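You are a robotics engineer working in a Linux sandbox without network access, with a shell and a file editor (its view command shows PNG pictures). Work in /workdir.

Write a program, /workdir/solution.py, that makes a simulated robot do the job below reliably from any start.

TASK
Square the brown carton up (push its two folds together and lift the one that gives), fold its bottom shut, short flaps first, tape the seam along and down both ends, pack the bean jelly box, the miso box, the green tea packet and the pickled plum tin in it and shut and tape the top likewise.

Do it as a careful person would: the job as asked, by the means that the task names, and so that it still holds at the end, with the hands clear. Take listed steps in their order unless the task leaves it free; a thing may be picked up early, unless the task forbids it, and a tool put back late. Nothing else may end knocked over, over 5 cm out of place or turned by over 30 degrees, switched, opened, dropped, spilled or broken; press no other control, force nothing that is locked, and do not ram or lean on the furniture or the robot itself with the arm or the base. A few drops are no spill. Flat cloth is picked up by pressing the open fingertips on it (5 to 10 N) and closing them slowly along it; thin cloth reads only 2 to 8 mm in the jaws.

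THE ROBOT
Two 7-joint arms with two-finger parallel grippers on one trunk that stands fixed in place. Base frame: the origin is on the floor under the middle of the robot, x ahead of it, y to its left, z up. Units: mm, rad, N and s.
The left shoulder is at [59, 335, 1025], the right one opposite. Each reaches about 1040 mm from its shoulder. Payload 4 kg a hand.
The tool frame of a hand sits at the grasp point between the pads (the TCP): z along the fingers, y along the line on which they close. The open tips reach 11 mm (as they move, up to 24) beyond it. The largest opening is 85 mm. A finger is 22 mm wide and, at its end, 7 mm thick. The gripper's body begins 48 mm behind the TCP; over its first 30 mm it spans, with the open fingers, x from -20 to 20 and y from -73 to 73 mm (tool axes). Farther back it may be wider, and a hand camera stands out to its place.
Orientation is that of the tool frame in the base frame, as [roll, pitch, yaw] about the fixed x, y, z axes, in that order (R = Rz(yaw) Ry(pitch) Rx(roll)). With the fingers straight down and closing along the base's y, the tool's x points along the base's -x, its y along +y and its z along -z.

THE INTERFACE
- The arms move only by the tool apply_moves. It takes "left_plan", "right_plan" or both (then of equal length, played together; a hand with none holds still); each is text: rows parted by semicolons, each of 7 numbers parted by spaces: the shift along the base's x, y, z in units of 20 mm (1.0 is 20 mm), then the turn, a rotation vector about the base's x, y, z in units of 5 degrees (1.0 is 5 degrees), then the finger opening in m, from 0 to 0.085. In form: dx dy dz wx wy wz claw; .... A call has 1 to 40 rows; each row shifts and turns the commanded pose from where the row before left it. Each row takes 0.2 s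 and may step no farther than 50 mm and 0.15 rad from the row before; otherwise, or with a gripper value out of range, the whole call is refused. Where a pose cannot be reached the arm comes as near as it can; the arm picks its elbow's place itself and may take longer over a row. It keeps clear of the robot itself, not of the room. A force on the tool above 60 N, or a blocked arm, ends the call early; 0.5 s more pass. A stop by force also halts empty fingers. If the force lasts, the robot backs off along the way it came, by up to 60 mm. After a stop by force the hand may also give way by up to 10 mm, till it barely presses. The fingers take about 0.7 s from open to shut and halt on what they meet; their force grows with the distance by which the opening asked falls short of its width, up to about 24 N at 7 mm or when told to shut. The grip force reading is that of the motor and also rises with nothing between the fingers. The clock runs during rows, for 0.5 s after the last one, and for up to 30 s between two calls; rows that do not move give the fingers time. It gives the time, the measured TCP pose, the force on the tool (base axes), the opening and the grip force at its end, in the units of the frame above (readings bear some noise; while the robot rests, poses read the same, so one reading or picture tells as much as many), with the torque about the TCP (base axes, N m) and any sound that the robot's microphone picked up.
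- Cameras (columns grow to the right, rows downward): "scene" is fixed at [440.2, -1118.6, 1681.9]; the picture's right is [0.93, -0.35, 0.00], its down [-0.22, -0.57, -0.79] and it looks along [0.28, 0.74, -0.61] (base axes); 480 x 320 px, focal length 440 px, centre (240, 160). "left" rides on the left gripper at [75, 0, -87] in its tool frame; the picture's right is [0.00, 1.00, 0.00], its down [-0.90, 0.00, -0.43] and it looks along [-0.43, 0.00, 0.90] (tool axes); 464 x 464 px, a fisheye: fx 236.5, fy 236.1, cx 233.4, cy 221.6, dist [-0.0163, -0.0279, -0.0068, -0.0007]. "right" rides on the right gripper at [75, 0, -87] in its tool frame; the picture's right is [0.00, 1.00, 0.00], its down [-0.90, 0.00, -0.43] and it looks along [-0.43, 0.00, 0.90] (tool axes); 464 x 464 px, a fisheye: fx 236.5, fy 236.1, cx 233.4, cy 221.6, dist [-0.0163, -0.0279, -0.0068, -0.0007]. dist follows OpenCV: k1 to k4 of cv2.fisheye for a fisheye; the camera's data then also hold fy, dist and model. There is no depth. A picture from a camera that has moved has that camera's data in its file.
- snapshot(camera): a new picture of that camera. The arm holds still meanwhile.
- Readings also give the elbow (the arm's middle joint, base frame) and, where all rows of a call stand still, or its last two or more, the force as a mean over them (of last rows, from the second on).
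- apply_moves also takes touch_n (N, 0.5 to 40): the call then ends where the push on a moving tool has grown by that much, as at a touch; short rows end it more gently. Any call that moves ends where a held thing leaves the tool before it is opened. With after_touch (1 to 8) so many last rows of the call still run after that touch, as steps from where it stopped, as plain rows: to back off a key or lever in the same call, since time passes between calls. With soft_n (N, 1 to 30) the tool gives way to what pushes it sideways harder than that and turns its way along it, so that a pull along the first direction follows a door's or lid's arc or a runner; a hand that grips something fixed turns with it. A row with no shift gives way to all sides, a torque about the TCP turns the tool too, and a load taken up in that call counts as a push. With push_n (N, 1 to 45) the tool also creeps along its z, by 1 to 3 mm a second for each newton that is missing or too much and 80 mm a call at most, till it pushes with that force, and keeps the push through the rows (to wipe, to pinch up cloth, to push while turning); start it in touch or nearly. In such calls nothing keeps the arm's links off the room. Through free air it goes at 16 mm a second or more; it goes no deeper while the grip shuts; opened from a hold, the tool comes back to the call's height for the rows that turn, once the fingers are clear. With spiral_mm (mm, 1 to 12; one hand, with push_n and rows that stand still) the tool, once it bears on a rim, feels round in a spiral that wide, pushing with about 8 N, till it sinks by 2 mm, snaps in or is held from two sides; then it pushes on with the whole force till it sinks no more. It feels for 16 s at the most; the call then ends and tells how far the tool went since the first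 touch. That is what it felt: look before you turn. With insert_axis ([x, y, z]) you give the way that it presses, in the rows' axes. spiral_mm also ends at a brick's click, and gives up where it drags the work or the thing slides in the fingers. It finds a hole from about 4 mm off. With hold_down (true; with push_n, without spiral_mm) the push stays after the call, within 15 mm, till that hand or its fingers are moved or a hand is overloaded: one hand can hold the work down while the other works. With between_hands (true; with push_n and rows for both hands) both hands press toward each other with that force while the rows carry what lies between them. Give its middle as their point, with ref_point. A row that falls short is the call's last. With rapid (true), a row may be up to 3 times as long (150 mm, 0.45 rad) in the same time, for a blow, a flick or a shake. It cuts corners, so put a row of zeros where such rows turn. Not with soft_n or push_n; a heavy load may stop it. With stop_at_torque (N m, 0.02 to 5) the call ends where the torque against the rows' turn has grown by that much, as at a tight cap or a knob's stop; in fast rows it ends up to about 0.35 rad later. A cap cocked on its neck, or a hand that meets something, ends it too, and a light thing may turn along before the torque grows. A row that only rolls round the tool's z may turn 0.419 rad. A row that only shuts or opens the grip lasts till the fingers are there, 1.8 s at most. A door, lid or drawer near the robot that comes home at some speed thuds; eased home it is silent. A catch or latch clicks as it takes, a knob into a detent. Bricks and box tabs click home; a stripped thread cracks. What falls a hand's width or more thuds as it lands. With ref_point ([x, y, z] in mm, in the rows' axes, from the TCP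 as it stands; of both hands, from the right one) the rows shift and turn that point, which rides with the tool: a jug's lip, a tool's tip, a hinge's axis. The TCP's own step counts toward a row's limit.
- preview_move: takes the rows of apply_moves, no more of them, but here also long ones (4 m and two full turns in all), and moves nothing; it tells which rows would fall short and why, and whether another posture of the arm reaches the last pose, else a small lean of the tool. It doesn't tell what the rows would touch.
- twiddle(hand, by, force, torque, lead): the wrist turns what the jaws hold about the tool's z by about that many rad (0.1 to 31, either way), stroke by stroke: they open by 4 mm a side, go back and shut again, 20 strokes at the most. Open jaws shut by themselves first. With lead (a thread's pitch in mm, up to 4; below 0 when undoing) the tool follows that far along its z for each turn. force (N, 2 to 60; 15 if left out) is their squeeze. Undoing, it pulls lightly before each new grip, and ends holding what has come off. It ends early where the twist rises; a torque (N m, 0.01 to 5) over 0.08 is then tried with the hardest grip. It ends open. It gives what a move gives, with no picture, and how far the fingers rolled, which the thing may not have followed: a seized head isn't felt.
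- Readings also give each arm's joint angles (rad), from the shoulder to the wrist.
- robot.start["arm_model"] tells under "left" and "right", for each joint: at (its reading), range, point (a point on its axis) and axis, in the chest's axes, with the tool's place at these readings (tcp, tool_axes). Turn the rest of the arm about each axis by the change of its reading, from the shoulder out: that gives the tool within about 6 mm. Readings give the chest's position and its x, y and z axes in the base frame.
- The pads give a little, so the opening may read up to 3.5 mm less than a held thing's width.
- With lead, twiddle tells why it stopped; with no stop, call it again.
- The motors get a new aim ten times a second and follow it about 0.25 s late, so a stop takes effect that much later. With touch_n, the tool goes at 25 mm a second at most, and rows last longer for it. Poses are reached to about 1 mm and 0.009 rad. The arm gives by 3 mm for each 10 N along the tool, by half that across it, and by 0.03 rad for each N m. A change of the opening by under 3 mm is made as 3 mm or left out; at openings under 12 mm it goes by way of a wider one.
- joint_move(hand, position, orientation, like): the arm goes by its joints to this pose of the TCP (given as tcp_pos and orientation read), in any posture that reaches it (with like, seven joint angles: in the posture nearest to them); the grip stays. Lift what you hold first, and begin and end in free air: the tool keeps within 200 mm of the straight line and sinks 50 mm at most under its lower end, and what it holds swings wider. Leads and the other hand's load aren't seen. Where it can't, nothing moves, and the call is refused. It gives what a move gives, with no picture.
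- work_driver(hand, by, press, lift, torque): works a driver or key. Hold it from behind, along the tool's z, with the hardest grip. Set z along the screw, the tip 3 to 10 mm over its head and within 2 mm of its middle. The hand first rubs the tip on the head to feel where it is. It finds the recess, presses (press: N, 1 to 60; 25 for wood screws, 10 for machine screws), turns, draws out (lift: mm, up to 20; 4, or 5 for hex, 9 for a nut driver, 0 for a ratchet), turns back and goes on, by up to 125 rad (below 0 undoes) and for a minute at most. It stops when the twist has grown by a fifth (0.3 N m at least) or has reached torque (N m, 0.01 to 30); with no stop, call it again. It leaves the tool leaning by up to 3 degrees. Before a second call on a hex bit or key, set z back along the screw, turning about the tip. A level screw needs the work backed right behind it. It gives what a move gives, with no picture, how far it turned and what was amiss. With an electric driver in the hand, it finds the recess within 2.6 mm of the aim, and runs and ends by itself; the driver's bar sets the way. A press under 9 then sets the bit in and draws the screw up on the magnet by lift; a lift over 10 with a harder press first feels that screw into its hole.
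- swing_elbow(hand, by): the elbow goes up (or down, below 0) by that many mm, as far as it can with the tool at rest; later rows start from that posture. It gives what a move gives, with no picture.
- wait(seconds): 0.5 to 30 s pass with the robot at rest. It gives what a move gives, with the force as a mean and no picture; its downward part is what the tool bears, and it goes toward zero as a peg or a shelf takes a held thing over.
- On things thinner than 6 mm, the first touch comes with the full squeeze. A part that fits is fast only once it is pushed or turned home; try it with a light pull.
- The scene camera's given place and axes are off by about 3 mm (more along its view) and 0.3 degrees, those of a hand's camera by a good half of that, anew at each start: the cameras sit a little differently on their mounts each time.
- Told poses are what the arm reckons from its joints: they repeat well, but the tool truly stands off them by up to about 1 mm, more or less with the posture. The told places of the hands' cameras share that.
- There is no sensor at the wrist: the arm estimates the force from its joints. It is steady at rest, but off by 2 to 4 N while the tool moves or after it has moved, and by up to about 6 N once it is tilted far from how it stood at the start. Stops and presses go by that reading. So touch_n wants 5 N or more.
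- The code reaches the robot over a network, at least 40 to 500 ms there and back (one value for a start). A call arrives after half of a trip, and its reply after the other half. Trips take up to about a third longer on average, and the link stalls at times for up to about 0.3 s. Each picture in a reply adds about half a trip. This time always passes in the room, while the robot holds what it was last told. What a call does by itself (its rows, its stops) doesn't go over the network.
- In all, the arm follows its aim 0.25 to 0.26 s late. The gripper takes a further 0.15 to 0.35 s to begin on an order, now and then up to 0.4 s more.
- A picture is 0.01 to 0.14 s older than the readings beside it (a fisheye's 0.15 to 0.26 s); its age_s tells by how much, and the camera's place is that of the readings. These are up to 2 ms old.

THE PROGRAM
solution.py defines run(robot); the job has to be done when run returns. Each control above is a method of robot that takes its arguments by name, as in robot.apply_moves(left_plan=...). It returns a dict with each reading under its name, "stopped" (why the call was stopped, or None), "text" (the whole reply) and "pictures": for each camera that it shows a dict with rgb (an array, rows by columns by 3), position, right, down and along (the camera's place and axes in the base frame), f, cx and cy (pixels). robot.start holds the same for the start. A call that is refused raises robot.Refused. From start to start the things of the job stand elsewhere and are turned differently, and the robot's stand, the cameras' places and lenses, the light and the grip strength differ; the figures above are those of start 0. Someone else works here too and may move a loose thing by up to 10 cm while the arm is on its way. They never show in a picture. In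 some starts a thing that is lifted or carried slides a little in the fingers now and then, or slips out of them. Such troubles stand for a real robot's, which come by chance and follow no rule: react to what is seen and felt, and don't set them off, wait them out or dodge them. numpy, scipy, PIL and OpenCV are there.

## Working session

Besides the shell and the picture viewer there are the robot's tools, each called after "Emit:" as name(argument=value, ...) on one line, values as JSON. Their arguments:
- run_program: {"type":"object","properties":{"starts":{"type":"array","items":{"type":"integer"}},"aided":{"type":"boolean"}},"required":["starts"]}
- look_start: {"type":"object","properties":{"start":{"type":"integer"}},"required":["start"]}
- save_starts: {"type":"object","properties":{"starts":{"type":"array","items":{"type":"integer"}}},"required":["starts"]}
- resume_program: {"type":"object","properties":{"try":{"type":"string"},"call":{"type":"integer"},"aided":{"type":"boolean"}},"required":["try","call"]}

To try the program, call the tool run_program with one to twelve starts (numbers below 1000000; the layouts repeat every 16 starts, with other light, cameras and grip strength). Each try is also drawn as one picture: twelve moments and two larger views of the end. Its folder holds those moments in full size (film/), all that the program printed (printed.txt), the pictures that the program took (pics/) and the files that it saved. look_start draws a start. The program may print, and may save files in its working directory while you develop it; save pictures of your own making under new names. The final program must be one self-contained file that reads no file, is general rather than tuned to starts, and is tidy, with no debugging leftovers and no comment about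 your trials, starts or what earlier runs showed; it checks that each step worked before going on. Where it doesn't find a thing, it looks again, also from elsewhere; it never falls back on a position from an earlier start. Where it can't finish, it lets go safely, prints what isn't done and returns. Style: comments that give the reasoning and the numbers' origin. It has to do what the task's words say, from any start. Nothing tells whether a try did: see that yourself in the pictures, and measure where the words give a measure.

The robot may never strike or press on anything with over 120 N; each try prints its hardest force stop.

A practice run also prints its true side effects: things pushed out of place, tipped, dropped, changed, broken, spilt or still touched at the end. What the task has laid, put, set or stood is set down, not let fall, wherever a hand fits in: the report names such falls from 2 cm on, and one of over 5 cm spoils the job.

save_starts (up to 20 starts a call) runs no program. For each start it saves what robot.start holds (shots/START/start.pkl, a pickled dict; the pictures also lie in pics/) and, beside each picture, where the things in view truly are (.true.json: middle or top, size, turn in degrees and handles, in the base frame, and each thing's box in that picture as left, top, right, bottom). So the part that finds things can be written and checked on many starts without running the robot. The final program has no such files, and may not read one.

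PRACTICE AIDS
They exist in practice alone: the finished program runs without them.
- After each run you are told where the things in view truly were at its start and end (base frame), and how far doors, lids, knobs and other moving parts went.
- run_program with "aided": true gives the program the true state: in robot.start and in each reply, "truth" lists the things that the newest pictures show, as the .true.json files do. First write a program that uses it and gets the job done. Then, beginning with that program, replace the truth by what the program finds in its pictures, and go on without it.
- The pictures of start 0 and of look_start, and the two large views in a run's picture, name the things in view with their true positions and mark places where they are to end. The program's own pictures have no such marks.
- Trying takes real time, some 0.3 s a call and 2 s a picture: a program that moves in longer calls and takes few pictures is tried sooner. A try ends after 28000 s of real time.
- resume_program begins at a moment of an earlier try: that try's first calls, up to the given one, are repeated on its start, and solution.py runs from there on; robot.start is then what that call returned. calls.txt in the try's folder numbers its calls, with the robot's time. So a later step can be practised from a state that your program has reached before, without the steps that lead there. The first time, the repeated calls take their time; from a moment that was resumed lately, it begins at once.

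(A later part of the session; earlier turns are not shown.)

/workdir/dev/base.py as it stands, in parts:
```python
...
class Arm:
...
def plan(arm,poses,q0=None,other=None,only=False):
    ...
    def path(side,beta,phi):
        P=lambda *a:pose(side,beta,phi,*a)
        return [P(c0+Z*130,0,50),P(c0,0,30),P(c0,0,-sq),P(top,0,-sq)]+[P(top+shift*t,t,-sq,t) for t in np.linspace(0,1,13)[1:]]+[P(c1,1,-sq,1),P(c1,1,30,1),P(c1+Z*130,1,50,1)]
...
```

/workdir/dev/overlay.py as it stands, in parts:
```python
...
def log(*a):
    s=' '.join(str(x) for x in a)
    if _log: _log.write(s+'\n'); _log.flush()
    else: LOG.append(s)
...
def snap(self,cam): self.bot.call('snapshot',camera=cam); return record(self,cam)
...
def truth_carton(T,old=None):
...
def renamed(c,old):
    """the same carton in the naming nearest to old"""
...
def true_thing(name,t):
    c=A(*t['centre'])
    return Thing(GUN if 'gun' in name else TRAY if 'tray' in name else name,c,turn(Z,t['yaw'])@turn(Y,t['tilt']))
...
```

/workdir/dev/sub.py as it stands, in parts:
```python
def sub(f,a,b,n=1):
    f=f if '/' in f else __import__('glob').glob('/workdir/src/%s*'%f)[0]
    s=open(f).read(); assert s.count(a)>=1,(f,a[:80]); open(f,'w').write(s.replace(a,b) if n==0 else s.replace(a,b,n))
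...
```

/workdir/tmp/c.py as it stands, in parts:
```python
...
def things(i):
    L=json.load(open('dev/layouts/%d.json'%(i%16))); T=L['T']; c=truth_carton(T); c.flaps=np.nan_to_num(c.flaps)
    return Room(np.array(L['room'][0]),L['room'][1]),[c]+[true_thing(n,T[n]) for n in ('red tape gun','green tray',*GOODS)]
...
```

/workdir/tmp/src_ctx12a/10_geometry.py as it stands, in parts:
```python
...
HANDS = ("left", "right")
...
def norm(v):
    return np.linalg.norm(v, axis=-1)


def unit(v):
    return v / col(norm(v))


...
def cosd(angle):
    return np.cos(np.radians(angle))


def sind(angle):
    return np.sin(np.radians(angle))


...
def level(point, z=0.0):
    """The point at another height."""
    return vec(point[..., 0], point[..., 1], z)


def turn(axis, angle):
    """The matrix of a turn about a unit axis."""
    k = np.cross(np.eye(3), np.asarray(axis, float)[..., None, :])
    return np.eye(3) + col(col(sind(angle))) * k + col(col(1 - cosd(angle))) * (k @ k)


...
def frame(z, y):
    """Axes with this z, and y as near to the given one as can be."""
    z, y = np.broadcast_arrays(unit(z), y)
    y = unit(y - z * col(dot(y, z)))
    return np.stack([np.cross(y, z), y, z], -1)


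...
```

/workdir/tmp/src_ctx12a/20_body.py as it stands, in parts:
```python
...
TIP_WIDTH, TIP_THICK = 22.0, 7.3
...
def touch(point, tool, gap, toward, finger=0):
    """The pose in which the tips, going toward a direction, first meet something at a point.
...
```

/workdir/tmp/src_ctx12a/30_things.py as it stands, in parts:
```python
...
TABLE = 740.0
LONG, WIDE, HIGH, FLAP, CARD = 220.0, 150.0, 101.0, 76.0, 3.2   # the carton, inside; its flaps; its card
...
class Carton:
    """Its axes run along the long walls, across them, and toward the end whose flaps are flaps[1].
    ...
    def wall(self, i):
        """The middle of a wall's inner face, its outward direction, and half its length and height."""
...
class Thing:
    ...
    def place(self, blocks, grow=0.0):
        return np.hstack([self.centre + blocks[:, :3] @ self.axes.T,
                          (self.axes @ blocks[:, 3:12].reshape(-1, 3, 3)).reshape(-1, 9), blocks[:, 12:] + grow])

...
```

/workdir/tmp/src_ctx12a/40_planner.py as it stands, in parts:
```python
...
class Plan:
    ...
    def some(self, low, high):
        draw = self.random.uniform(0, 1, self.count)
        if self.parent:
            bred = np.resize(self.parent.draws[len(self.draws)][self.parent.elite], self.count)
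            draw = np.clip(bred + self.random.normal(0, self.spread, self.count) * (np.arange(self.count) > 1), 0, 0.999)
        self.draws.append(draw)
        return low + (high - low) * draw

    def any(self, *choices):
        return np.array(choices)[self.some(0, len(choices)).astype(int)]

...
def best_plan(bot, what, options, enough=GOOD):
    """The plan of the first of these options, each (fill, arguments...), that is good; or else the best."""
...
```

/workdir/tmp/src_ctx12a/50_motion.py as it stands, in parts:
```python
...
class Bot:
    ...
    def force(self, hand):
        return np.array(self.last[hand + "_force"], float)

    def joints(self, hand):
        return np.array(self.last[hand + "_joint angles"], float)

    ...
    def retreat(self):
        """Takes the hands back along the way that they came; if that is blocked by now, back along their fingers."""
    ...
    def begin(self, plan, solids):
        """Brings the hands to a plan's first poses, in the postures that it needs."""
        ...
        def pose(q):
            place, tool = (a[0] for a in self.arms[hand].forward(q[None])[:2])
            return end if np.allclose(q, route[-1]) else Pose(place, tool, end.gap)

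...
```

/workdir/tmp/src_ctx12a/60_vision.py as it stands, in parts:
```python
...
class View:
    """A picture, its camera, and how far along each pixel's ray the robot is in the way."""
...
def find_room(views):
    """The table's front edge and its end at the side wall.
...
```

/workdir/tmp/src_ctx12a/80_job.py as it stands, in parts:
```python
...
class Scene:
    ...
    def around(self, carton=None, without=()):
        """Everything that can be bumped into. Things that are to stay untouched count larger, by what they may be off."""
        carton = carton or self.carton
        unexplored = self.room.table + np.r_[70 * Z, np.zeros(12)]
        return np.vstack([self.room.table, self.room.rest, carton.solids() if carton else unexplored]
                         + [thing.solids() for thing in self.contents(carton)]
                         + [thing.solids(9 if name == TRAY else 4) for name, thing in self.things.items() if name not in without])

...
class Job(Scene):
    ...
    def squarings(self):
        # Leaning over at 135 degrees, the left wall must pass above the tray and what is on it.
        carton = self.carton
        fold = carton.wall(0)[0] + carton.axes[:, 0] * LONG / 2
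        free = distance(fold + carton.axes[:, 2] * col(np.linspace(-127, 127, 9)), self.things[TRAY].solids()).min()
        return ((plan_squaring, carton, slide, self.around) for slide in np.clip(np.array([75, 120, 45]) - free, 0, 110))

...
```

```bash
cd /workdir; mkdir -p tmp; cat > dev/truth.py <<'EOF'

# ---- truth-based survey (dev only)
def truth_survey(self):
    st=self.bot.robot.start; T={t['name']:t for t in st['truth']}; self.bot.T=T
    room=self.room=find_room([View(p) for p in st['pictures'].values()])
    flat=Carton(room.corner,np.column_stack([room.leftward,Z,room.deep]),2)
    self.carton=renamed(truth_carton(T),flat)
    for n,t in T.items():
        if n in GOODS or n in('red tape gun','green tray'):
            th=true_thing(n,t); self.things[th.name]=th
    log('room',room.corner,room.yaw,self.carton.centre,self.carton.axes[:,0],list(self.things))
def wall_now(T):
    for n,t in T.items():
        if n.startswith('brown carton') and n.endswith('left wall'): return t['now']
EOF
cat dev/truth.py > tmp/x_sq.py; cat >> tmp/x_sq.py <<'EOF'
Job.survey=truth_survey
Job.choose_spot=lambda s:None
def experiment(self):
    bot=self.bot; rnd=np.random.default_rng(int(abs(self.carton.centre[0]*1000+bot.joints('left')[0]*1e4))%100000)
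    try: plan=best_plan(bot,'sq',list(self.squarings())[:1],0.35)
    except NoWay: return
    bot.begin(plan,self.around())
    D=lambda k,h:plan.draws[k][plan.best[h]]
    tilt={'left':-58+116*D(0,'left'),'right':-58+116*D(1,'right')}; sp={'left':-32+64*D(2,'left'),'right':-32+64*D(3,'right')}
    roll=(0,90,180,270)[int(4*D(4,'left'))]; finger=(-1,1)[int(2*D(5,'right'))]
    log('tilt',tilt,'roll',roll)
    w=TIP_WIDTH if roll%180 else 2*TIP_THICK
    for trial in range(9):
        T=snap(self,'scene'); c=truth_carton(T)
        if c is None: log('no truth'); return
        c=renamed(c,self.carton); rest=c.skew
        if norm(c.centre-self.carton.centre)>30 or rest>2.6: log('moved/changed',c.centre-self.carton.centre,rest); return
        along,_,far=c.axes.T; along=unit(level(along)); far=unit(level(far))
        hL=rnd.choice([2.2,3.8]); zp=rnd.choice([0,3]); air=rnd.choice([0,35]); lr=rnd.choice([15,35]); hr=rnd.choice([-0.8,0.2,1.2]); press=rnd.choice([9,12,15])
        early=np.degrees(np.arcsin(hL/w))
        L=level(c.wall(0)[0]+along*LONG/2,743.2)+far*sp['left']
        rising=lambda s:Z*sind(s)-along*cosd(s)
        R=lambda s:level(c.wall(0)[0],743.2)-along*LONG/2+far*sp['right']+rising(s)*WIDE
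        left0=turn(along,tilt['left'])@frame(-Z,along)@turn(Z,roll); right0=turn(along,tilt['right'])@frame(-Z,-along*finger)
        def stop(lean,press,zp=0):
            tool=turn(far,-lean)@left0; pose=touch(L,tool,0,-along)
            rise=TABLE+0.3+touch(0*Z,tool,0,-Z).place[2]-pose.place[2]
            return pose+Z*(rise-zp)-along*press
        lift=lambda s,press:touch(R(s)+Z*hr,turn(far,lr)@right0,36,along,finger)+along*press
        go=lambda l,r,**k:bot.go({'left':[l],'right':[r]},**k)
        bot.trail=[]
        go(stop(early,-10)+Z*30,lift(2,-10)+Z*30); go(stop(early,-10)+Z*8,lift(2,-10)+Z*8)
        go(stop(early,-10),lift(2,-10),step=4)
        sh={h:Z*(bot.told[h].place[2]-bot.place(h)[2]) for h in HANDS}
        out=[]
        def note(tag):
            e={h:bot.place(h)-bot.told[h].place for h in HANDS}
            out.append('%s[%.0f F%.0f z%.1f,%.1f w%s]'%(tag,(e['left']-e['right'])@along,bot.force('left')@along,e['left'][2],e['right'][2],wall_now({t['name']:t for t in bot.last.get('truth',[])})))
        try:
            go(stop(early,-1,zp)+sh['left'],lift(2,-1)+sh['right'],step=3)
            go(stop(early,press,zp)+sh['left'],lift(2,press)+sh['right'],step=3); note('sq')
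            for s,t in ((6,.5),(10,1),(16,1)):
                go(stop(early+(air-early)*t*(air>0),press,zp*(1-t))+sh['left'],lift(s,press)+sh['right'],step=3,angle=.05); note(s)
        except Trouble as e: out.append(str(e)[:60])
        now=wall_now(snap(self,'scene'))
        log('TRIAL hL%.1f zp%d air%d lr%d hr%.1f press%d rest %.1f -> %s'%(hL,zp,air,lr,hr,press,rest,now),' '.join(out))
        bot.retreat()
Job.square=experiment
EOF
sed -i 's/^VERBOSE_PLACEHOLDER//' tmp/x_sq.py; echo "VERBOSE=False" >> tmp/x_sq.py; python3 dev/build.py --last 2 --extra tmp/x_sq.py
```

```text
(no output)
```

Emit:
run_program(starts=[403,413,402,407], aided=true)

```text
start 403: the program ran to its end; ended at 0 s after 0 calls; force stops 0; side effects: none; picture: runs/066_start403/film.png
truly, at the start (base frame, mm): bean jelly box middle [642.0, -309.0, 758.0], turned -26.0 degrees; brown carton inside top [391.0, -584.0, 818.0], turned -150.0 degrees; miso box middle [572.0, -361.0, 764.0], turned -26.0 degrees; green tea packet middle [535.0, -435.0, 762.0], turned -26.0 degrees; pickled plum tin middle [638.0, -443.0, 765.0], turned -26.0 degrees; brown carton left wall middle [444.0, -604.0, 748.0], turned to 2.0 degrees (shut 90.0, open 0.0); brown carton left bottom flap middle [401.0, -531.0, 748.0], turned to 0.0 degrees (shut 90.0, open 0.0); brown carton left top flap middle [487.0, -678.0, 748.0], turned to 0.0 degrees (shut 90.0, open 0.0); brown carton front bottom flap middle [369.0, -545.0, 742.0], turned to 0.0 degrees (shut 90.0, open 0.0); brown carton front top flap middle [459.0, -699.0, 742.0], turned to 0.0 degrees (shut 90.0, open 0.0); green tray middle [606.0, -383.0, 747.0], turned -26.0 degrees; brown carton back wall middle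 [284.0, -698.0, 751.0], turned to 178.0 degrees (shut 90.0, open 0.0); brown carton back bottom flap middle [240.0, -621.0, 751.0], turned to 0.0 degrees (shut 90.0, open 0.0); brown carton back top flap middle [329.0, -775.0, 751.0], turned to 0.0 degrees (shut 90.0, open 0.0); brown carton right bottom flap middle [211.0, -642.0, 744.0], turned to -0.0 degrees (shut 90.0, open 0.0); tea towel middle [798.0, -539.0, 757.0], its own corners [[915.0, -476.0, 741.0], [830.0, -522.0, 741.0], [655.0, -527.0, 741.0], [831.0, -652.0, 741.0]], 30% lying open
truly, at the end (base frame, mm): bean jelly box middle [642.0, -309.0, 758.0], turned -26.0 degrees; brown carton inside top [391.0, -584.0, 818.0], turned -150.0 degrees; miso box middle [572.0, -361.0, 764.0], turned -26.0 degrees; green tea packet middle [535.0, -435.0, 762.0], turned -26.0 degrees; pickled plum tin middle [638.0, -443.0, 765.0], turned -26.0 degrees; brown carton left wall middle [444.0, -604.0, 748.0], turned to 2.0 degrees (shut 90.0, open 0.0); brown carton left bottom flap middle [401.0, -531.0, 748.0], turned to 0.0 degrees (shut 90.0, open 0.0); brown carton left top flap middle [487.0, -678.0, 748.0], turned to 0.0 degrees (shut 90.0, open 0.0); brown carton front bottom flap middle [369.0, -545.0, 742.0], turned to 0.0 degrees (shut 90.0, open 0.0); brown carton front top flap middle [459.0, -699.0, 742.0], turned to 0.0 degrees (shut 90.0, open 0.0); green tray middle [606.0, -383.0, 747.0], turned -26.0 degrees; brown carton back wall middle [284.0, -698.0, 751.0], turned to 178.0 degrees (shut 90.0, open 0.0); brown carton back bottom flap middle [240.0, -621.0, 751.0], turned to 0.0 degrees (shut 90.0, open 0.0); brown carton back top flap middle [329.0, -775.0, 751.0], turned to 0.0 degrees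 (shut 90.0, open 0.0); brown carton right bottom flap middle [211.0, -642.0, 744.0], turned to -0.0 degrees (shut 90.0, open 0.0); tea towel middle [798.0, -539.0, 757.0], its own corners [[915.0, -476.0, 741.0], [830.0, -522.0, 741.0], [655.0, -527.0, 741.0], [831.0, -652.0, 741.0]], 30% lying open
truly, parts that move: brown carton left wall turns from 90 (shut) to 0 (open) degrees: 2 at the start, 2 to 2 on the way, 2 at the end; brown carton left bottom flap turns from 90 (shut) to 0 (open) degrees: 0 at the start, 0 to 0 on the way, 0 at the end; brown carton left top flap turns from 90 (shut) to 0 (open) degrees: 0 at the start, 0 to 0 on the way, 0 at the end; brown carton front bottom flap turns from 90 (shut) to 0 (open) degrees: 0 at the start, 0 to 0 on the way, 0 at the end; brown carton front top flap turns from 90 (shut) to 0 (open) degrees: 0 at the start, 0 to 0 on the way, 0 at the end; brown carton back wall turns from 90 (shut) to 0 (open) degrees: 178 at the start, 178 to 178 on the way, 178 at the end; brown carton back bottom flap turns from 90 (shut) to 0 (open) degrees: 0 at the start, 0 to 0 on the way, 0 at the end; brown carton back top flap turns from 90 (shut) to 0 (open) degrees: 0 at the start, 0 to 0 on the way, 0 at the end

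start 413: the program ran to its end; ended at 69 s after 26 calls; force stops 0; side effects: none; picture: runs/066_start413/film.png
truly, at the start (base frame, mm): brown carton middle [626.0, 336.0, 742.0], turned -45.0 degrees; bean jelly box middle [489.0, 560.0, 758.0], turned -45.0 degrees; brown carton inside top [594.0, 304.0, 818.0], turned -45.0 degrees; miso box middle [406.0, 533.0, 764.0], turned -45.0 degrees; green tea packet middle [348.0, 475.0, 762.0], turned -45.0 degrees; pickled plum tin middle [443.0, 434.0, 765.0], turned -45.0 degrees; green tray middle [431.0, 502.0, 747.0], turned -45.0 degrees; tea towel middle [539.0, 727.0, 757.0], its own corners [[476.0, 845.0, 741.0], [522.0, 759.0, 741.0], [527.0, 585.0, 741.0], [652.0, 761.0, 741.0]], 30% lying open; brown carton left wall middle [601.0, 361.0, 748.0], turned to 2.0 degrees (shut 90.0, open 0.0); brown carton left bottom flap middle [541.0, 301.0, 748.0], turned to 0.0 degrees (shut 90.0, open 0.0); brown carton left top flap middle [661.0, 421.0, 748.0], turned to 0.0 degrees (shut 90.0, open 0.0); brown carton front bottom flap middle [563.0, 273.0, 742.0], turned to 0.0 degrees (shut 90.0, open 0.0); brown carton front top flap middle [689.0, 399.0, 742.0], turned to 0.0 degrees (shut 90.0, open 0.0)
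truly, at the end (base frame, mm): brown carton middle [627.0, 335.0, 742.0], turned -45.0 degrees; bean jelly box middle [489.0, 560.0, 758.0], turned -45.0 degrees; brown carton inside top [596.0, 304.0, 818.0], turned -45.0 degrees; miso box middle [406.0, 533.0, 764.0], turned -45.0 degrees; green tea packet middle [348.0, 475.0, 762.0], turned -45.0 degrees; pickled plum tin middle [443.0, 434.0, 765.0], turned -45.0 degrees; brown carton left wall middle [602.0, 360.0, 749.0], turned to 2.7 degrees (shut 90.0, open 0.0); brown carton back wall middle [733.0, 229.0, 753.0], turned to 177.3 degrees (shut 90.0, open 0.0); brown carton right bottom flap middle [698.0, 144.0, 745.0], turned to -0.0 degrees (shut 90.0, open 0.0); green tray middle [431.0, 502.0, 747.0], turned -45.0 degrees; brown carton left bottom flap middle [542.0, 300.0, 749.0], turned to 0.0 degrees (shut 90.0, open 0.0); brown carton left top flap middle [662.0, 420.0, 749.0], turned to 0.0 degrees (shut 90.0, open 0.0); red tape gun middle [922.0, 88.0, 769.0], turned 45.0 degrees; brown carton back bottom flap middle [670.0, 166.0, 753.0], turned to 0.0 degrees (shut 90.0, open 0.0); brown carton back top flap middle [796.0, 292.0, 753.0], turned to 0.0 degrees (shut 90.0, open 0.0); brown carton front bottom flap middle [564.0, 272.0, 742.0], turned to 0.0 degrees (shut 90.0, open 0.0)
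truly, parts that move: brown carton left wall turns from 90 (shut) to 0 (open) degrees: 2 at the start, 2 to 19.7 on the way, 2.7 at the end; brown carton left bottom flap turns from 90 (shut) to 0 (open) degrees: 0 at the start, 0 to 0 on the way, 0 at the end; brown carton left top flap turns from 90 (shut) to 0 (open) degrees: 0 at the start, 0 to 0 on the way, 0 at the end; brown carton front bottom flap turns from 90 (shut) to 0 (open) degrees: 0 at the start, 0 to 0 on the way, 0 at the end; brown carton front top flap turns from 90 (shut) to 0 (open) degrees: 0 at the start, 0 to 0 on the way, 0 at the end; brown carton back wall turns from 90 (shut) to 0 (open) degrees: 178 at the start, 160.3 to 178 on the way, 177.3 at the end; brown carton back top flap turns from 90 (shut) to 0 (open) degrees: 0 at the start, 0 to 0 on the way, 0 at the end; brown carton back bottom flap turns from 90 (shut) to 0 (open) degrees: 0 at the start, 0 to 0 on the way, 0 at the end

start 402: the program ran to its end; ended at 164 s after 74 calls; force stops 0; side effects: none; picture: runs/066_start402/film.png
truly, at the start (base frame, mm): brown carton middle [657.0, -136.0, 742.0], turned -104.0 degrees; bean jelly box middle [627.0, 266.0, 758.0], turned 3.0 degrees; brown carton inside top [614.0, -125.0, 818.0], turned -104.0 degrees; miso box middle [591.0, 186.0, 764.0], turned 3.0 degrees; green tea packet middle [595.0, 104.0, 762.0], turned 3.0 degrees; pickled plum tin middle [689.0, 147.0, 765.0], turned 3.0 degrees; brown carton back bottom flap middle [535.0, -260.0, 751.0], turned to 0.0 degrees (shut 90.0, open 0.0); brown carton front bottom flap middle [571.0, -114.0, 742.0], turned to 0.0 degrees (shut 90.0, open 0.0); brown carton left bottom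 flap middle [583.0, -81.0, 748.0], turned to 0.0 degrees (shut 90.0, open 0.0); brown carton back wall middle [622.0, -281.0, 751.0], turned to 178.0 degrees (shut 90.0, open 0.0); green tray middle [631.0, 184.0, 747.0], turned 3.0 degrees; brown carton left wall middle [666.0, -101.0, 748.0], turned to 2.0 degrees (shut 90.0, open 0.0); brown carton right wall middle [613.0, -315.0, 744.0], turned to 2.0 degrees (shut 90.0, open 0.0); brown carton back top flap middle [708.0, -302.0, 751.0], turned to 0.0 degrees (shut 90.0, open 0.0); brown carton front top flap middle [744.0, -157.0, 742.0], turned to 0.0 degrees (shut 90.0, open 0.0); brown carton left top flap middle [748.0, -122.0, 748.0], turned to 0.0 degrees (shut 90.0, open 0.0)
truly, at the end (base frame, mm): brown carton middle [659.0, -134.0, 742.0], turned -104.0 degrees; bean jelly box middle [627.0, 266.0, 758.0], turned 3.0 degrees; brown carton inside top [615.0, -123.0, 818.0], turned -104.0 degrees; miso box middle [591.0, 186.0, 764.0], turned 3.0 degrees; green tea packet middle [595.0, 104.0, 762.0], turned 3.0 degrees; pickled plum tin middle [689.0, 147.0, 765.0], turned 3.0 degrees; brown carton right wall middle [614.0, -313.0, 745.0], turned to 2.8 degrees (shut 90.0, open 0.0); brown carton left wall middle [667.0, -100.0, 749.0], turned to 2.9 degrees (shut 90.0, open 0.0); brown carton back wall middle [622.0, -279.0, 753.0], turned to 177.2 degrees (shut 90.0, open 0.0); brown carton right top flap middle [696.0, -334.0, 745.0], turned to -0.0 degrees (shut 90.0, open 0.0); brown carton right bottom flap middle [532.0, -293.0, 745.0], turned to -0.0 degrees (shut 90.0, open 0.0); brown carton left top flap middle [750.0, -120.0, 749.0], turned to 0.0 degrees (shut 90.0, open 0.0); brown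 carton back top flap middle [709.0, -301.0, 753.0], turned to 0.0 degrees (shut 90.0, open 0.0); brown carton back bottom flap middle [536.0, -258.0, 753.0], turned to 0.0 degrees (shut 90.0, open 0.0); brown carton left bottom flap middle [585.0, -79.0, 749.0], turned to 0.0 degrees (shut 90.0, open 0.0); red tape gun middle [696.0, -488.0, 769.0], turned 0.0 degrees
truly, parts that move: brown carton back bottom flap turns from 90 (shut) to 0 (open) degrees: 0 at the start, 0 to 0 on the way, 0 at the end; brown carton front bottom flap turns from 90 (shut) to 0 (open) degrees: 0 at the start, 0 to 0 on the way, 0 at the end; brown carton left bottom flap turns from 90 (shut) to 0 (open) degrees: 0 at the start, 0 to 0 on the way, 0 at the end; brown carton back wall turns from 90 (shut) to 0 (open) degrees: 178 at the start, 161.3 to 178 on the way, 177.2 at the end; brown carton left wall turns from 90 (shut) to 0 (open) degrees: 2 at the start, 2 to 18.7 on the way, 2.9 at the end; brown carton right wall turns from 90 (shut) to 0 (open) degrees: 2 at the start, 2 to 18.7 on the way, 2.8 at the end; brown carton back top flap turns from 90 (shut) to 0 (open) degrees: 0 at the start, 0 to 0 on the way, 0 at the end; brown carton front top flap turns from 90 (shut) to 0 (open) degrees: 0 at the start, 0 to 0 on the way, 0 at the end

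start 407: the program ran to its end; ended at 142 s after 66 calls; force stops 0; side effects: none; picture: runs/066_start407/film.png
truly, at the start (base frame, mm): bean jelly box middle [564.0, 171.0, 758.0], turned 100.0 degrees; brown carton inside top [635.0, -105.0, 818.0], turned -90.0 degrees; miso box middle [648.0, 145.0, 764.0], turned 100.0 degrees; green tea packet middle [729.0, 158.0, 762.0], turned 100.0 degrees; pickled plum tin middle [675.0, 247.0, 765.0], turned 100.0 degrees; brown carton back bottom flap middle [591.0, -255.0, 751.0], turned to 0.0 degrees (shut 90.0, open 0.0); brown carton front bottom flap middle [591.0, -105.0, 742.0], turned to 0.0 degrees (shut 90.0, open 0.0); brown carton left bottom flap middle [595.0, -70.0, 748.0], turned to 0.0 degrees (shut 90.0, open 0.0); brown carton back wall middle [680.0, -255.0, 751.0], turned to 178.0 degrees (shut 90.0, open 0.0); brown carton left wall middle [680.0, -70.0, 748.0], turned to 2.0 degrees (shut 90.0, open 0.0); green tray middle [645.0, 185.0, 747.0], turned 100.0 degrees; brown carton back top flap middle [769.0, -255.0, 751.0], turned to 0.0 degrees (shut 90.0, open 0.0); brown carton front top flap middle [769.0, -105.0, 742.0], turned to 0.0 degrees (shut 90.0, open 0.0); brown carton left top flap middle [765.0, -70.0, 748.0], turned to 0.0 degrees (shut 90.0, open 0.0)
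truly, at the end (base frame, mm): bean jelly box middle [564.0, 171.0, 758.0], turned 100.0 degrees; brown carton inside top [637.0, -109.0, 818.0], turned -90.0 degrees; miso box middle [648.0, 145.0, 764.0], turned 100.0 degrees; green tea packet middle [729.0, 158.0, 762.0], turned 100.0 degrees; pickled plum tin middle [675.0, 247.0, 765.0], turned 100.0 degrees; brown carton right wall middle [681.0, -294.0, 745.0], turned to 2.7 degrees (shut 90.0, open 0.0); brown carton left wall middle [681.0, -74.0, 749.0], turned to 2.7 degrees (shut 90.0, open 0.0); brown carton back wall middle [681.0, -259.0, 753.0], turned to 177.3 degrees (shut 90.0, open 0.0); brown carton right bottom flap middle [596.0, -294.0, 745.0], turned to -0.0 degrees (shut 90.0, open 0.0); red tape gun middle [714.0, -490.0, 769.0], turned 0.0 degrees; brown carton right top flap middle [766.0, -294.0, 745.0], turned to -0.0 degrees (shut 90.0, open 0.0); brown carton left top flap middle [766.0, -74.0, 749.0], turned to 0.0 degrees (shut 90.0, open 0.0); brown carton left bottom flap middle [596.0, -74.0, 749.0], turned to 0.0 degrees (shut 90.0, open 0.0); brown carton back bottom flap middle [592.0, -259.0, 753.0], turned to 0.0 degrees (shut 90.0, open 0.0); brown carton back top flap middle [770.0, -259.0, 753.0], turned to 0.0 degrees (shut 90.0, open 0.0); brown carton front top flap middle [770.0, -109.0, 742.0], turned to 0.0 degrees (shut 90.0, open 0.0)
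truly, parts that move: brown carton back bottom flap turns from 90 (shut) to 0 (open) degrees: 0 at the start, 0 to 0 on the way, 0 at the end; brown carton front bottom flap turns from 90 (shut) to 0 (open) degrees: 0 at the start, 0 to 0 on the way, 0 at the end; brown carton left bottom flap turns from 90 (shut) to 0 (open) degrees: 0 at the start, 0 to 0 on the way, 0 at the end; brown carton back wall turns from 90 (shut) to 0 (open) degrees: 178 at the start, 161 to 178 on the way, 177.3 at the end; brown carton left wall turns from 90 (shut) to 0 (open) degrees: 2 at the start, 2 to 19 on the way, 2.7 at the end; brown carton back top flap turns from 90 (shut) to 0 (open) degrees: 0 at the start, 0 to 0 on the way, 0 at the end; brown carton front top flap turns from 90 (shut) to 0 (open) degrees: 0 at the start, 0 to 0 on the way, 0 at the end; brown carton left top flap turns from 90 (shut) to 0 (open) degrees: 0 at the start, 0 to 0 on the way, 0 at the end
```

```bash
cd /workdir; for d in runs/066_*; do echo "## $d"; cut -c1-260 $d/log.txt; done
```

```text
## runs/066_start402
== 0 find the things  call 0  t=0
room [495. 495. 740.] 0.0 [ 639.5 -208.2  746.4] [0.2 1.  0. ] ['bean jelly box', 'miso box', 'green tea packet', 'pickled plum tin', 'tray']
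== 1 choose where to work  call 0  t=0
   spot None None
== 2 square the carton  call 0  t=0
 plan sq =0.78 0.78 4s ['l az88 ln35', 'r az-112 ln41']
tilt {'left': np.float64(-6.916250052969062), 'right': np.float64(-6.048430009305768)} roll 90
TRIAL hL2.2 zp3 air0 lr35 hr-0.8 press9 rest 2.0 -> 2.0 sq[15 F10 z2.0,0.0 w2.0] 6[15 F10 z0.6,-0.4 w2.0] 10[16 F10 z-0.9,-0.6 w2.0] 16[18 F12 z-1.1,-0.4 w2.0]
TRIAL hL3.8 zp3 air35 lr35 hr-0.8 press15 rest 2.0 -> 18.1 sq[25 F15 z2.4,0.8 w2.0] 6[25 F16 z1.0,-0.2 w5.9] 10[24 F16 z-0.3,-0.1 w11.9] 16[25 F16 z-0.3,0.4 w18.0]
TRIAL hL3.8 zp0 air0 lr15 hr-0.8 press9 rest 2.0 -> 15.8 sq[14 F9 z0.1,-0.4 w2.0] 6[15 F10 z0.0,-1.2 w5.6] 10[15 F10 z0.0,-1.1 w9.7] 16[15 F10 z0.1,-0.9 w15.8]
TRIAL hL3.8 zp3 air35 lr35 hr-0.8 press15 rest 2.1 -> 18.2 sq[25 F15 z1.9,0.3 w2.0] 6[25 F15 z0.3,-0.2 w6.9] 10[24 F14 z-0.9,-0.1 w12.1] 16[24 F14 z-0.9,0.3 w18.2]
TRIAL hL3.8 zp3 air35 lr15 hr0.2 press15 rest 2.2 -> 18.5 sq[25 F15 z2.5,-1.0 w2.0] 6[24 F16 z1.3,-1.0 w7.2] 10[24 F15 z-0.2,-0.2 w12.4] 16[24 F15 z-0.2,-0.3 w18.5]
TRIAL hL3.8 zp0 air35 lr15 hr-0.8 press15 rest 2.5 -> 18.7 sq[25 F14 z0.1,-0.5 w2.4] 6[25 F14 z-0.4,-0.7 w7.4] 10[24 F14 z0.0,0.2 w12.8] 16[24 F15 z0.0,-0.3 w18.7]
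moved/changed [1.2 1.7 0.9] 2.9
PRINT The carton is packed, and taped shut at both ends.
== END call 74 t=163 {'rip': 0, 'snap': 0}
## runs/066_start403
== 0 find the things  call 0  t=0
room [689.4 -67.2 740. ] -45.0 [ 349.1 -660.   746.4] [0.9 0.5 0. ] ['bean jelly box', 'miso box', 'green tea packet', 'pickled plum tin', 'tray']
== 1 choose where to work  call 0  t=0
   spot None None
== 2 square the carton  call 0  t=0
 PLAN FAIL sq ['-1.19>-1.29>-1.61']
      why: -1.19 l raise19 [  7  55 -63] s30 ; -0.61 l ease raise19[ 0.9  1.6 -0.8  0.3 -0.   0.4  3.4] ; -0.03 l reach raise19
PRINT The carton is packed, and taped shut at both ends.
== END call 0 t=0 {'rip': 0, 'snap': 0}
## runs/066_start407
== 0 find the things  call 0  t=0
room [495. 490. 740.] 0.0 [ 680.  -180.   746.5] [ 0.  1. -0.] ['bean jelly box', 'miso box', 'green tea packet', 'pickled plum tin', 'tray']
== 1 choose where to work  call 0  t=0
   spot None None
== 2 square the carton  call 0  t=0
 plan sq =0.56 0.27>0.56 6s ['l az99 ln30', 'r az-89 ln41']
      why: 0.56 l raise24 [ 87 -12 -91] s24
tilt {'left': np.float64(-4.683428480559428), 'right': np.float64(0.10880301066446663)} roll 90
TRIAL hL2.2 zp0 air0 lr15 hr0.2 press9 rest 2.0 -> 7.3 sq[16 F9 z0.5,-0.5 w2.0] 6[16 F8 z0.5,-0.5 w2.1] 10[17 F9 z0.4,-0.1 w2.5] 16[18 F9 z0.4,-0.0 w7.0]
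TRIAL hL2.2 zp3 air0 lr35 hr-0.8 press9 rest 2.0 -> 2.0 sq[15 F11 z3.2,0.0 w2.0] 6[16 F10 z1.6,-0.2 w2.0] 10[17 F9 z0.2,0.2 w2.0] 16[19 F9 z0.1,-0.1 w2.0]
TRIAL hL3.8 zp3 air0 lr35 hr0.2 press9 rest 2.0 -> 2.3 sq[15 F9 z3.3,0.2 w2.0] 6[16 F8 z1.8,0.1 w2.0] 10[17 F8 z0.3,0.3 w2.0] 16[18 F8 z0.3,-0.2 w2.3]
TRIAL hL3.8 zp0 air35 lr35 hr1.2 press15 rest 2.0 -> 19.0 sq[25 F16 z0.7,-0.3 w2.1] 6[26 F14 z0.3,0.2 w7.3] 10[25 F15 z0.3,0.9 w12.7] 16[25 F15 z0.3,1.4 w19.0]
TRIAL hL3.8 zp3 air35 lr35 hr0.2 press9 rest 2.3 -> 18.5 sq[15 F11 z3.3,0.3 w2.5] 6[15 F8 z2.0,0.2 w7.6] 10[15 F6 z0.5,0.0 w12.7] 16[15 F7 z0.5,-0.3 w18.5]
moved/changed [ 1.  -4.   1.1] 2.7
PRINT The carton is packed, and taped shut at both ends.
== END call 66 t=141 {'rip': 0, 'snap': 0}
## runs/066_start413
== 0 find the things  call 0  t=0
room [ 79.2 648.2 740. ] 43.0 [678.9 283.1 746.1] [-0.7  0.7  0. ] ['bean jelly box', 'miso box', 'green tea packet', 'pickled plum tin', 'tray']
== 1 choose where to work  call 0  t=0
   spot None None
== 2 square the carton  call 0  t=0
 plan sq =0.43 0.43>0.43>0.43>0.43>0.43 10s ['l az135 ln37', 'r az-101 ln58']
      why: 0.43 r raise17 [  7 -21   7] s20 ; 0.64 l low5 [ 7 -4 -4] s30 ; 0.71 r reach raise18
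tilt {'left': np.float64(-0.020069336042084274), 'right': np.float64(-45.30314146995708)} roll 90
TRIAL hL2.2 zp0 air35 lr35 hr-0.8 press12 rest 2.0 -> 19.7 sq[21 F15 z0.2,0.3 w2.5] 6[20 F11 z0.3,0.6 w7.9] 10[20 F12 z0.1,0.4 w13.2] 16[20 F12 z0.1,1.6 w19.7]
TRIAL hL2.2 zp0 air35 lr15 hr0.2 press9 rest 2.2 -> 19.6 sq[15 F12 z0.5,1.0 w3.0] 6[15 F9 z0.5,0.6 w8.2] 10[15 F10 z0.5,0.4 w13.5] 16[15 F10 z0.5,0.8 w19.6]
moved/changed [ 1.  -1.   1.4] 2.7
PRINT The carton is packed, and taped shut at both ends.
== END call 26 t=69 {'rip': 0, 'snap': 0}
```

```bash
cd /workdir; python3 - <<'EOF'
import sys; sys.path.insert(0,'dev')
from sub import sub
sub('70','''    # The left fingers lean away from the fold as far as they can while their leading edge stays within 4 mm of the table.
    early = np.degrees(4 / np.where(roll % 180, TIP_WIDTH, 2 * TIP_THICK))
    finger, later = plan.any(-1, 1), plan.some(20, 45)
''','''    # The left fingers lean away from the fold as far as they can with their leading edge at its hinge's height. Once
    # that edge has got a hold they lean much more, lifting the fold a little: else the upper layer would bear on their face.
    early = np.degrees(CARD / np.where(roll % 180, TIP_WIDTH, 2 * TIP_THICK))
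    finger, biting, later = plan.any(-1, 1), plan.some(26, 36), plan.some(20, 45)
''')
sub('70','''    plan.cost = {h: np.abs(tilt[h]) / 250 + norm(spot[h]) / 300 for h in HANDS}
''','''    plan.cost = {h: np.abs(tilt[h]) / 250 + norm(spot[h]) / 300 + (36 - biting) / 80 * (h == "left") for h in HANDS}
''')
sub('70','''        tool = turn(far, -(early + (later - early) * np.interp(skew, (40, 60), (0, 1)))) @ left
''','''        more = (biting - early) * np.interp(skew, (2, 9, 20, 32), (0, 1, 1, 0)) + (later - early) * np.interp(skew, (40, 60), (0, 1))
        tool = turn(far, -early - more) @ left
''')
sub('70','(15, 45, 45, 22.5)','(15, 50, 45, 22.5)')
sub('70','WIDE + Z * 1.2, along','WIDE + Z * 0.7, along')
EOF
cat dev/sub.py | head -30; awk -v a=5 -v b=6 '/^==/{k=$2} k>=a&&k<=b' runs/065_start408/log.txt | sed -E 's/[0-9.>-]*>[0-9.>-]*//g' | cut -c1-190 | tail -48
```

```text
def sub(f,a,b,n=1):
    f=f if '/' in f else __import__('glob').glob('/workdir/src/%s*'%f)[0]
    s=open(f).read(); assert s.count(a)>=1,(f,a[:80]); open(f,'w').write(s.replace(a,b) if n==0 else s.replace(a,b,n))
def span(f,a,z,b):
    """replace from the start of a up to (not including) z"""
    f=f if '/' in f else __import__('glob').glob('/workdir/src/%s*'%f)[0]
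    s=open(f).read(); i=s.index(a); j=s.index(z,i+1) if z else len(s); open(f,'w').write(s[:i]+b+s[j:])
== 5 fold the bottom's short flaps and a long one  call 108  t=457
 plan fold a short flap =1.00 1.00 5s ['r az-29 ln11']
  115   482 fold      R e[0 0 1] F[0 1 5] g0 
   see_flaps carton call 119 moved 1mm 0deg err [ 1 -2  0] 0deg skew 90.3/90.4 0.64/158/43.2
 plan fold a short flap =1.00 1.00 2s ['r az-155 ln20']
  126   518 fold      R e[0 0 2] F[ 0 -2  5] g0 
   see_flaps carton call 130 moved 6mm 1deg err [-1 -3  0] 0deg skew 90.3/87.8 0.68/248/74.0
 plan fold a long flap =0.89  58s ['r az-104 ln6', 'l az126 ln52']
  139   571 over      R e[0 1 0] F[0 0 1] g85 
  140   575 catch+spa R e[0 0 1] F[ 1 -1  4] g85 
  144   587 fold      L e[-2 -2  7] F[-2 -4  6] g0 
  145   589 press     L e[-2 -2 10] F[-3 -4  8] g0 
  146   591 withdraw  R e[-1  0  0] F[1 0 1] g85 
  147   598 turn      L e[-2 -2  7] F[-4 -2  6] g0 
== 6 fold its last flap  call 147  t=598
 plan fold a long flap =1.00 1.00 3s ['r az-142 ln38']
   see_carton carton call 152 moved 20mm 2deg err [-2 -3  0] 1deg skew 89.6/89.8 0.66/113/22.3
 plan fold a long flap =1.00 1.00 4s ['r az-147 ln30']
  157   623 fold      R e[ 1 -1 19] F[-3 -1  7] g0 stopped in row 25 (right hand): the force on the tool changed by as much as was asked
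FAILED 6 fold its last flap call 157 Trouble('a long flap jammed') 
PRINT As I went to fold its last flap: a long flap jammed.
  158   624           R e[ 25  76 -87] F[-2  0  8] g0 stopped in row 2 (right hand): the force on the tool changed by as much as was asked
== 6 fold its last flap  call 159  t=630 AGAIN
 plan fold a long flap =1.00 1.00 2s ['r az-125 ln22']
   !!see_carton carton call 162 moved 4mm 2deg err [-2 -3  0] 1deg skew 90.8/90.9 flaps [[0, 0, 0, 0], [0, 94, 90, 94]]/[[1, 0, 2, 0], [36, 90, 90, 90]] 0.47/64/14.4
  164   643 fold      R e[ 1 -2 20] F[-2 -2  7] g0 stopped in row 26 (right hand): the force on the tool changed by as much as was asked
FAILED 6 fold its last flap call 164 Trouble('a long flap jammed') 
PRINT As I went to fold its last flap: a long flap jammed.
  165   644           R e[ 29  85 -86] F[-2 -3  7] g0 stopped in row 2 (right hand): the force on the tool changed by as much as was asked
== 6 fold its last flap  call 166  t=650 AGAIN
 plan fold a long flap =1.00 1.00 1s ['r az-136 ln26']
   !!see_carton carton call 169 moved 5mm 2deg err [-1 -3  0] 1deg skew 91.3/91.3 flaps [[0, 0, 0, 0], [0, 94, 90, 94]]/[[0, 0, 3, 0], [38, 90, 90, 90]] 0.44/50/12.6
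  171   662 fold      R e[ 2  1 19] F[-3 -1  7] g0 stopped in row 26 (right hand): the force on the tool changed by as much as was asked
FAILED 6 fold its last flap call 171 Trouble('a long flap jammed') 
PRINT As I went to fold its last flap: a long flap jammed.
== 6 fold its last flap  call 172  t=670 AGAIN
 plan fold a long flap =1.00 1.00 1s ['r az-157 ln43']
   !!see_carton carton call 175 moved 5mm 4deg err [-2 -3  0] 1deg skew 93.2/92.5 flaps [[0, 0, 0, 0], [0, 94, 90, 94]]/[[1, 0, 2, 0], [39, 90, 90, 90]] 0.44/56/10.5
 plan fold a long flap =1.00 1.00 1s ['r az-141 ln44']
      unconvincing carton call 178 0.41/44/9.9 err [-1 -3  0] 1deg skew 93.0/92.5 flaps [[0, 0, 0, 0], [0, 94, 90, 94]]/[[1, 0, 2, 0], [39, 90, 90, 90]]
   !!see_carton carton call 178 moved 0mm 0deg err [-2 -3  0] 1deg skew 93.2/92.5 flaps [[0, 0, 0, 0], [0, 94, 90, 94]]/[[1, 0, 2, 0], [39, 90, 90, 90]] 0.41/44/9.9
  180   689 fold      R e[ 1  9 23] F[-1 -4  8] g0 stopped in row 24 (right hand): the force on the tool changed by as much as was asked
FAILED 6 fold its last flap call 180 Trouble('a long flap jammed') 
PRINT As I went to fold its last flap: a long flap jammed.
  181   690           R e[ 13  86 -83] F[-2 -2  7] g0 stopped in row 1 (right hand): the force on the tool changed by as much as was asked
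PRINT Not done: fold its last flap; tape the bottom; put the tape gun back and check the seam; turn the carton over; put it in place; pack the bean jelly box; pack the miso box; pack the gre
```

```bash
cd /workdir; L(){ awk -v a=$2 -v b=$3 '/^==/{k=$2} k>=a&&k<=b' runs/065_start$1/log.txt | sed -E 's/[0-9.>-]*>[0-9.>-]*//g' | cut -c1-${4:-190}; }; grep -n "spot\|room" runs/065_start412/log.txt; grep -n "^== " runs/065_start412/log.txt | tail -8; L 412 15 15 | head -14; L 412 5 5 | head -14;  echo; L 415 11 11 250 | head -14; grep spot runs/065_start415/log.txt
```

```text
4:room [654.1 -38.9 740. ] -45.0 {'left': array([0.1, 0.1], dtype=float32), 'right': array([0., 0.], dtype=float32)}
7:   spot [ 364.2 -569.2  740. ] -21.0
8:== 2 square the carton  call 6  t=16
31:== 3 stand the carton bottom up  call 48  t=190
41:== 4 put it in place  call 63  t=239
46:== 5 fold the bottom's short flaps and a long one  call 93  t=315
60:== 5 fold the bottom's short flaps and a long one  call 126  t=439 AGAIN
72:== 5 fold the bottom's short flaps and a long one  call 140  t=503 AGAIN
80:== 5 fold the bottom's short flaps and a long one  call 140  t=503 AGAIN
89:== END call 140 t=503 {'rip': 0, 'snap': 0}
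== 5 fold the bottom's short flaps and a long one  call 93  t=315
 plan fold a short flap =1.00 1.00 5s ['r az-66 ln9']
  101   346 fold      R e[0 0 1] F[-1  1  4] g0 
   see_flaps carton call 105 moved 1mm 1deg err [1 0 0] 0deg skew 88.6/89.6 0.64/160/64.5
 plan fold a short flap =1.00 1.00 4s ['r az-117 ln13']
  112   386 fold      R e[0 0 1] F[-3  0  6] g0 
   !!see_flaps carton call 116 moved 0mm 0deg err [-105   50    0] 1deg skew 88.6/92.8 flaps [[0, 0, 0, 0], [0, 70, 0, 68]]/[[1, 0, 1, 0], [0, 69, 0, 19]] 0.61/224/78.8
 plan fold a long flap =0.88  47s ['r az-110 ln8', 'l az125 ln59']
   !!see_carton carton call 126 moved 114mm 1deg err [-1  1  0] 1deg skew 94.2/92.8 flaps [[0, 0, 0, 0], [0, 70, 0, 68]]/[[1, 0, 1, 0], [0, 69, 0, 19]] 0.45/107/55.8
 PLAN FAIL fold a long flap ['-12.13', '-10.34']
      why: -5.07 l ease fold16[ 1.   1.8  0.8 -0.8  3.  -0.8 -1.9] ; -1.27 l reach fold13 ; -0.97 l turn29 [ -7  40 -45] s19
      why: -4.91 l ease fold15[ 1.3  1.8 -0.3 -0.7  0.4  0.9 -2.8] ; -1.04 l reach fold12 ; 0.75 r catch3 [ 7 46  7] s22
FAILED 5 fold the bottom's short flaps and a long one call 126 NoWay('no way to fold a long flap') 
PRINT As I went to fold the bottom's short flaps and a long one: no way to fold a long flap.

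== 11 pack the bean jelly box  call 225  t=662
      unconvincing bean jelly box call 229 0.56/12/0.8 err [ 5 -6  0] 18deg tilt 0
 PLAN FAIL pack the bean jelly box ['']
      why: 0.27 l near4 [  6 -38 -20] s24 ; 0.28 l reach in25 ; 0.35 l ease leave35[ 0.8  1.1  0.4  0.5 -0.4  1.3 -2.9]
FAILED 11 pack the bean jelly box call 229 NoWay('no way to pack the bean jelly box') 
PRINT As I went to pack the bean jelly box: no way to pack the bean jelly box.
== 11 pack the bean jelly box  call 229  t=674 AGAIN
 PLAN FAIL pack the bean jelly box ['']
      why: 0.27 l near4 [  6 -38 -20] s24 ; 0.29 l reach in29 ; 0.30 l ease leave39[ 0.8  1.1  0.4  0.5 -0.4  1.3 -2.9]
FAILED 11 pack the bean jelly box call 232 NoWay('no way to pack the bean jelly box') 
PRINT As I went to pack the bean jelly box: no way to pack the bean jelly box.
== 11 pack the bean jelly box  call 232  t=683 AGAIN
      unconvincing bean jelly box call 235 0.39/5/0.8 err [-1 -2  0] -3deg tilt 0
 PLAN FAIL pack the bean jelly box ['']
   spot [ 610. -150.  740.] -48.0
```

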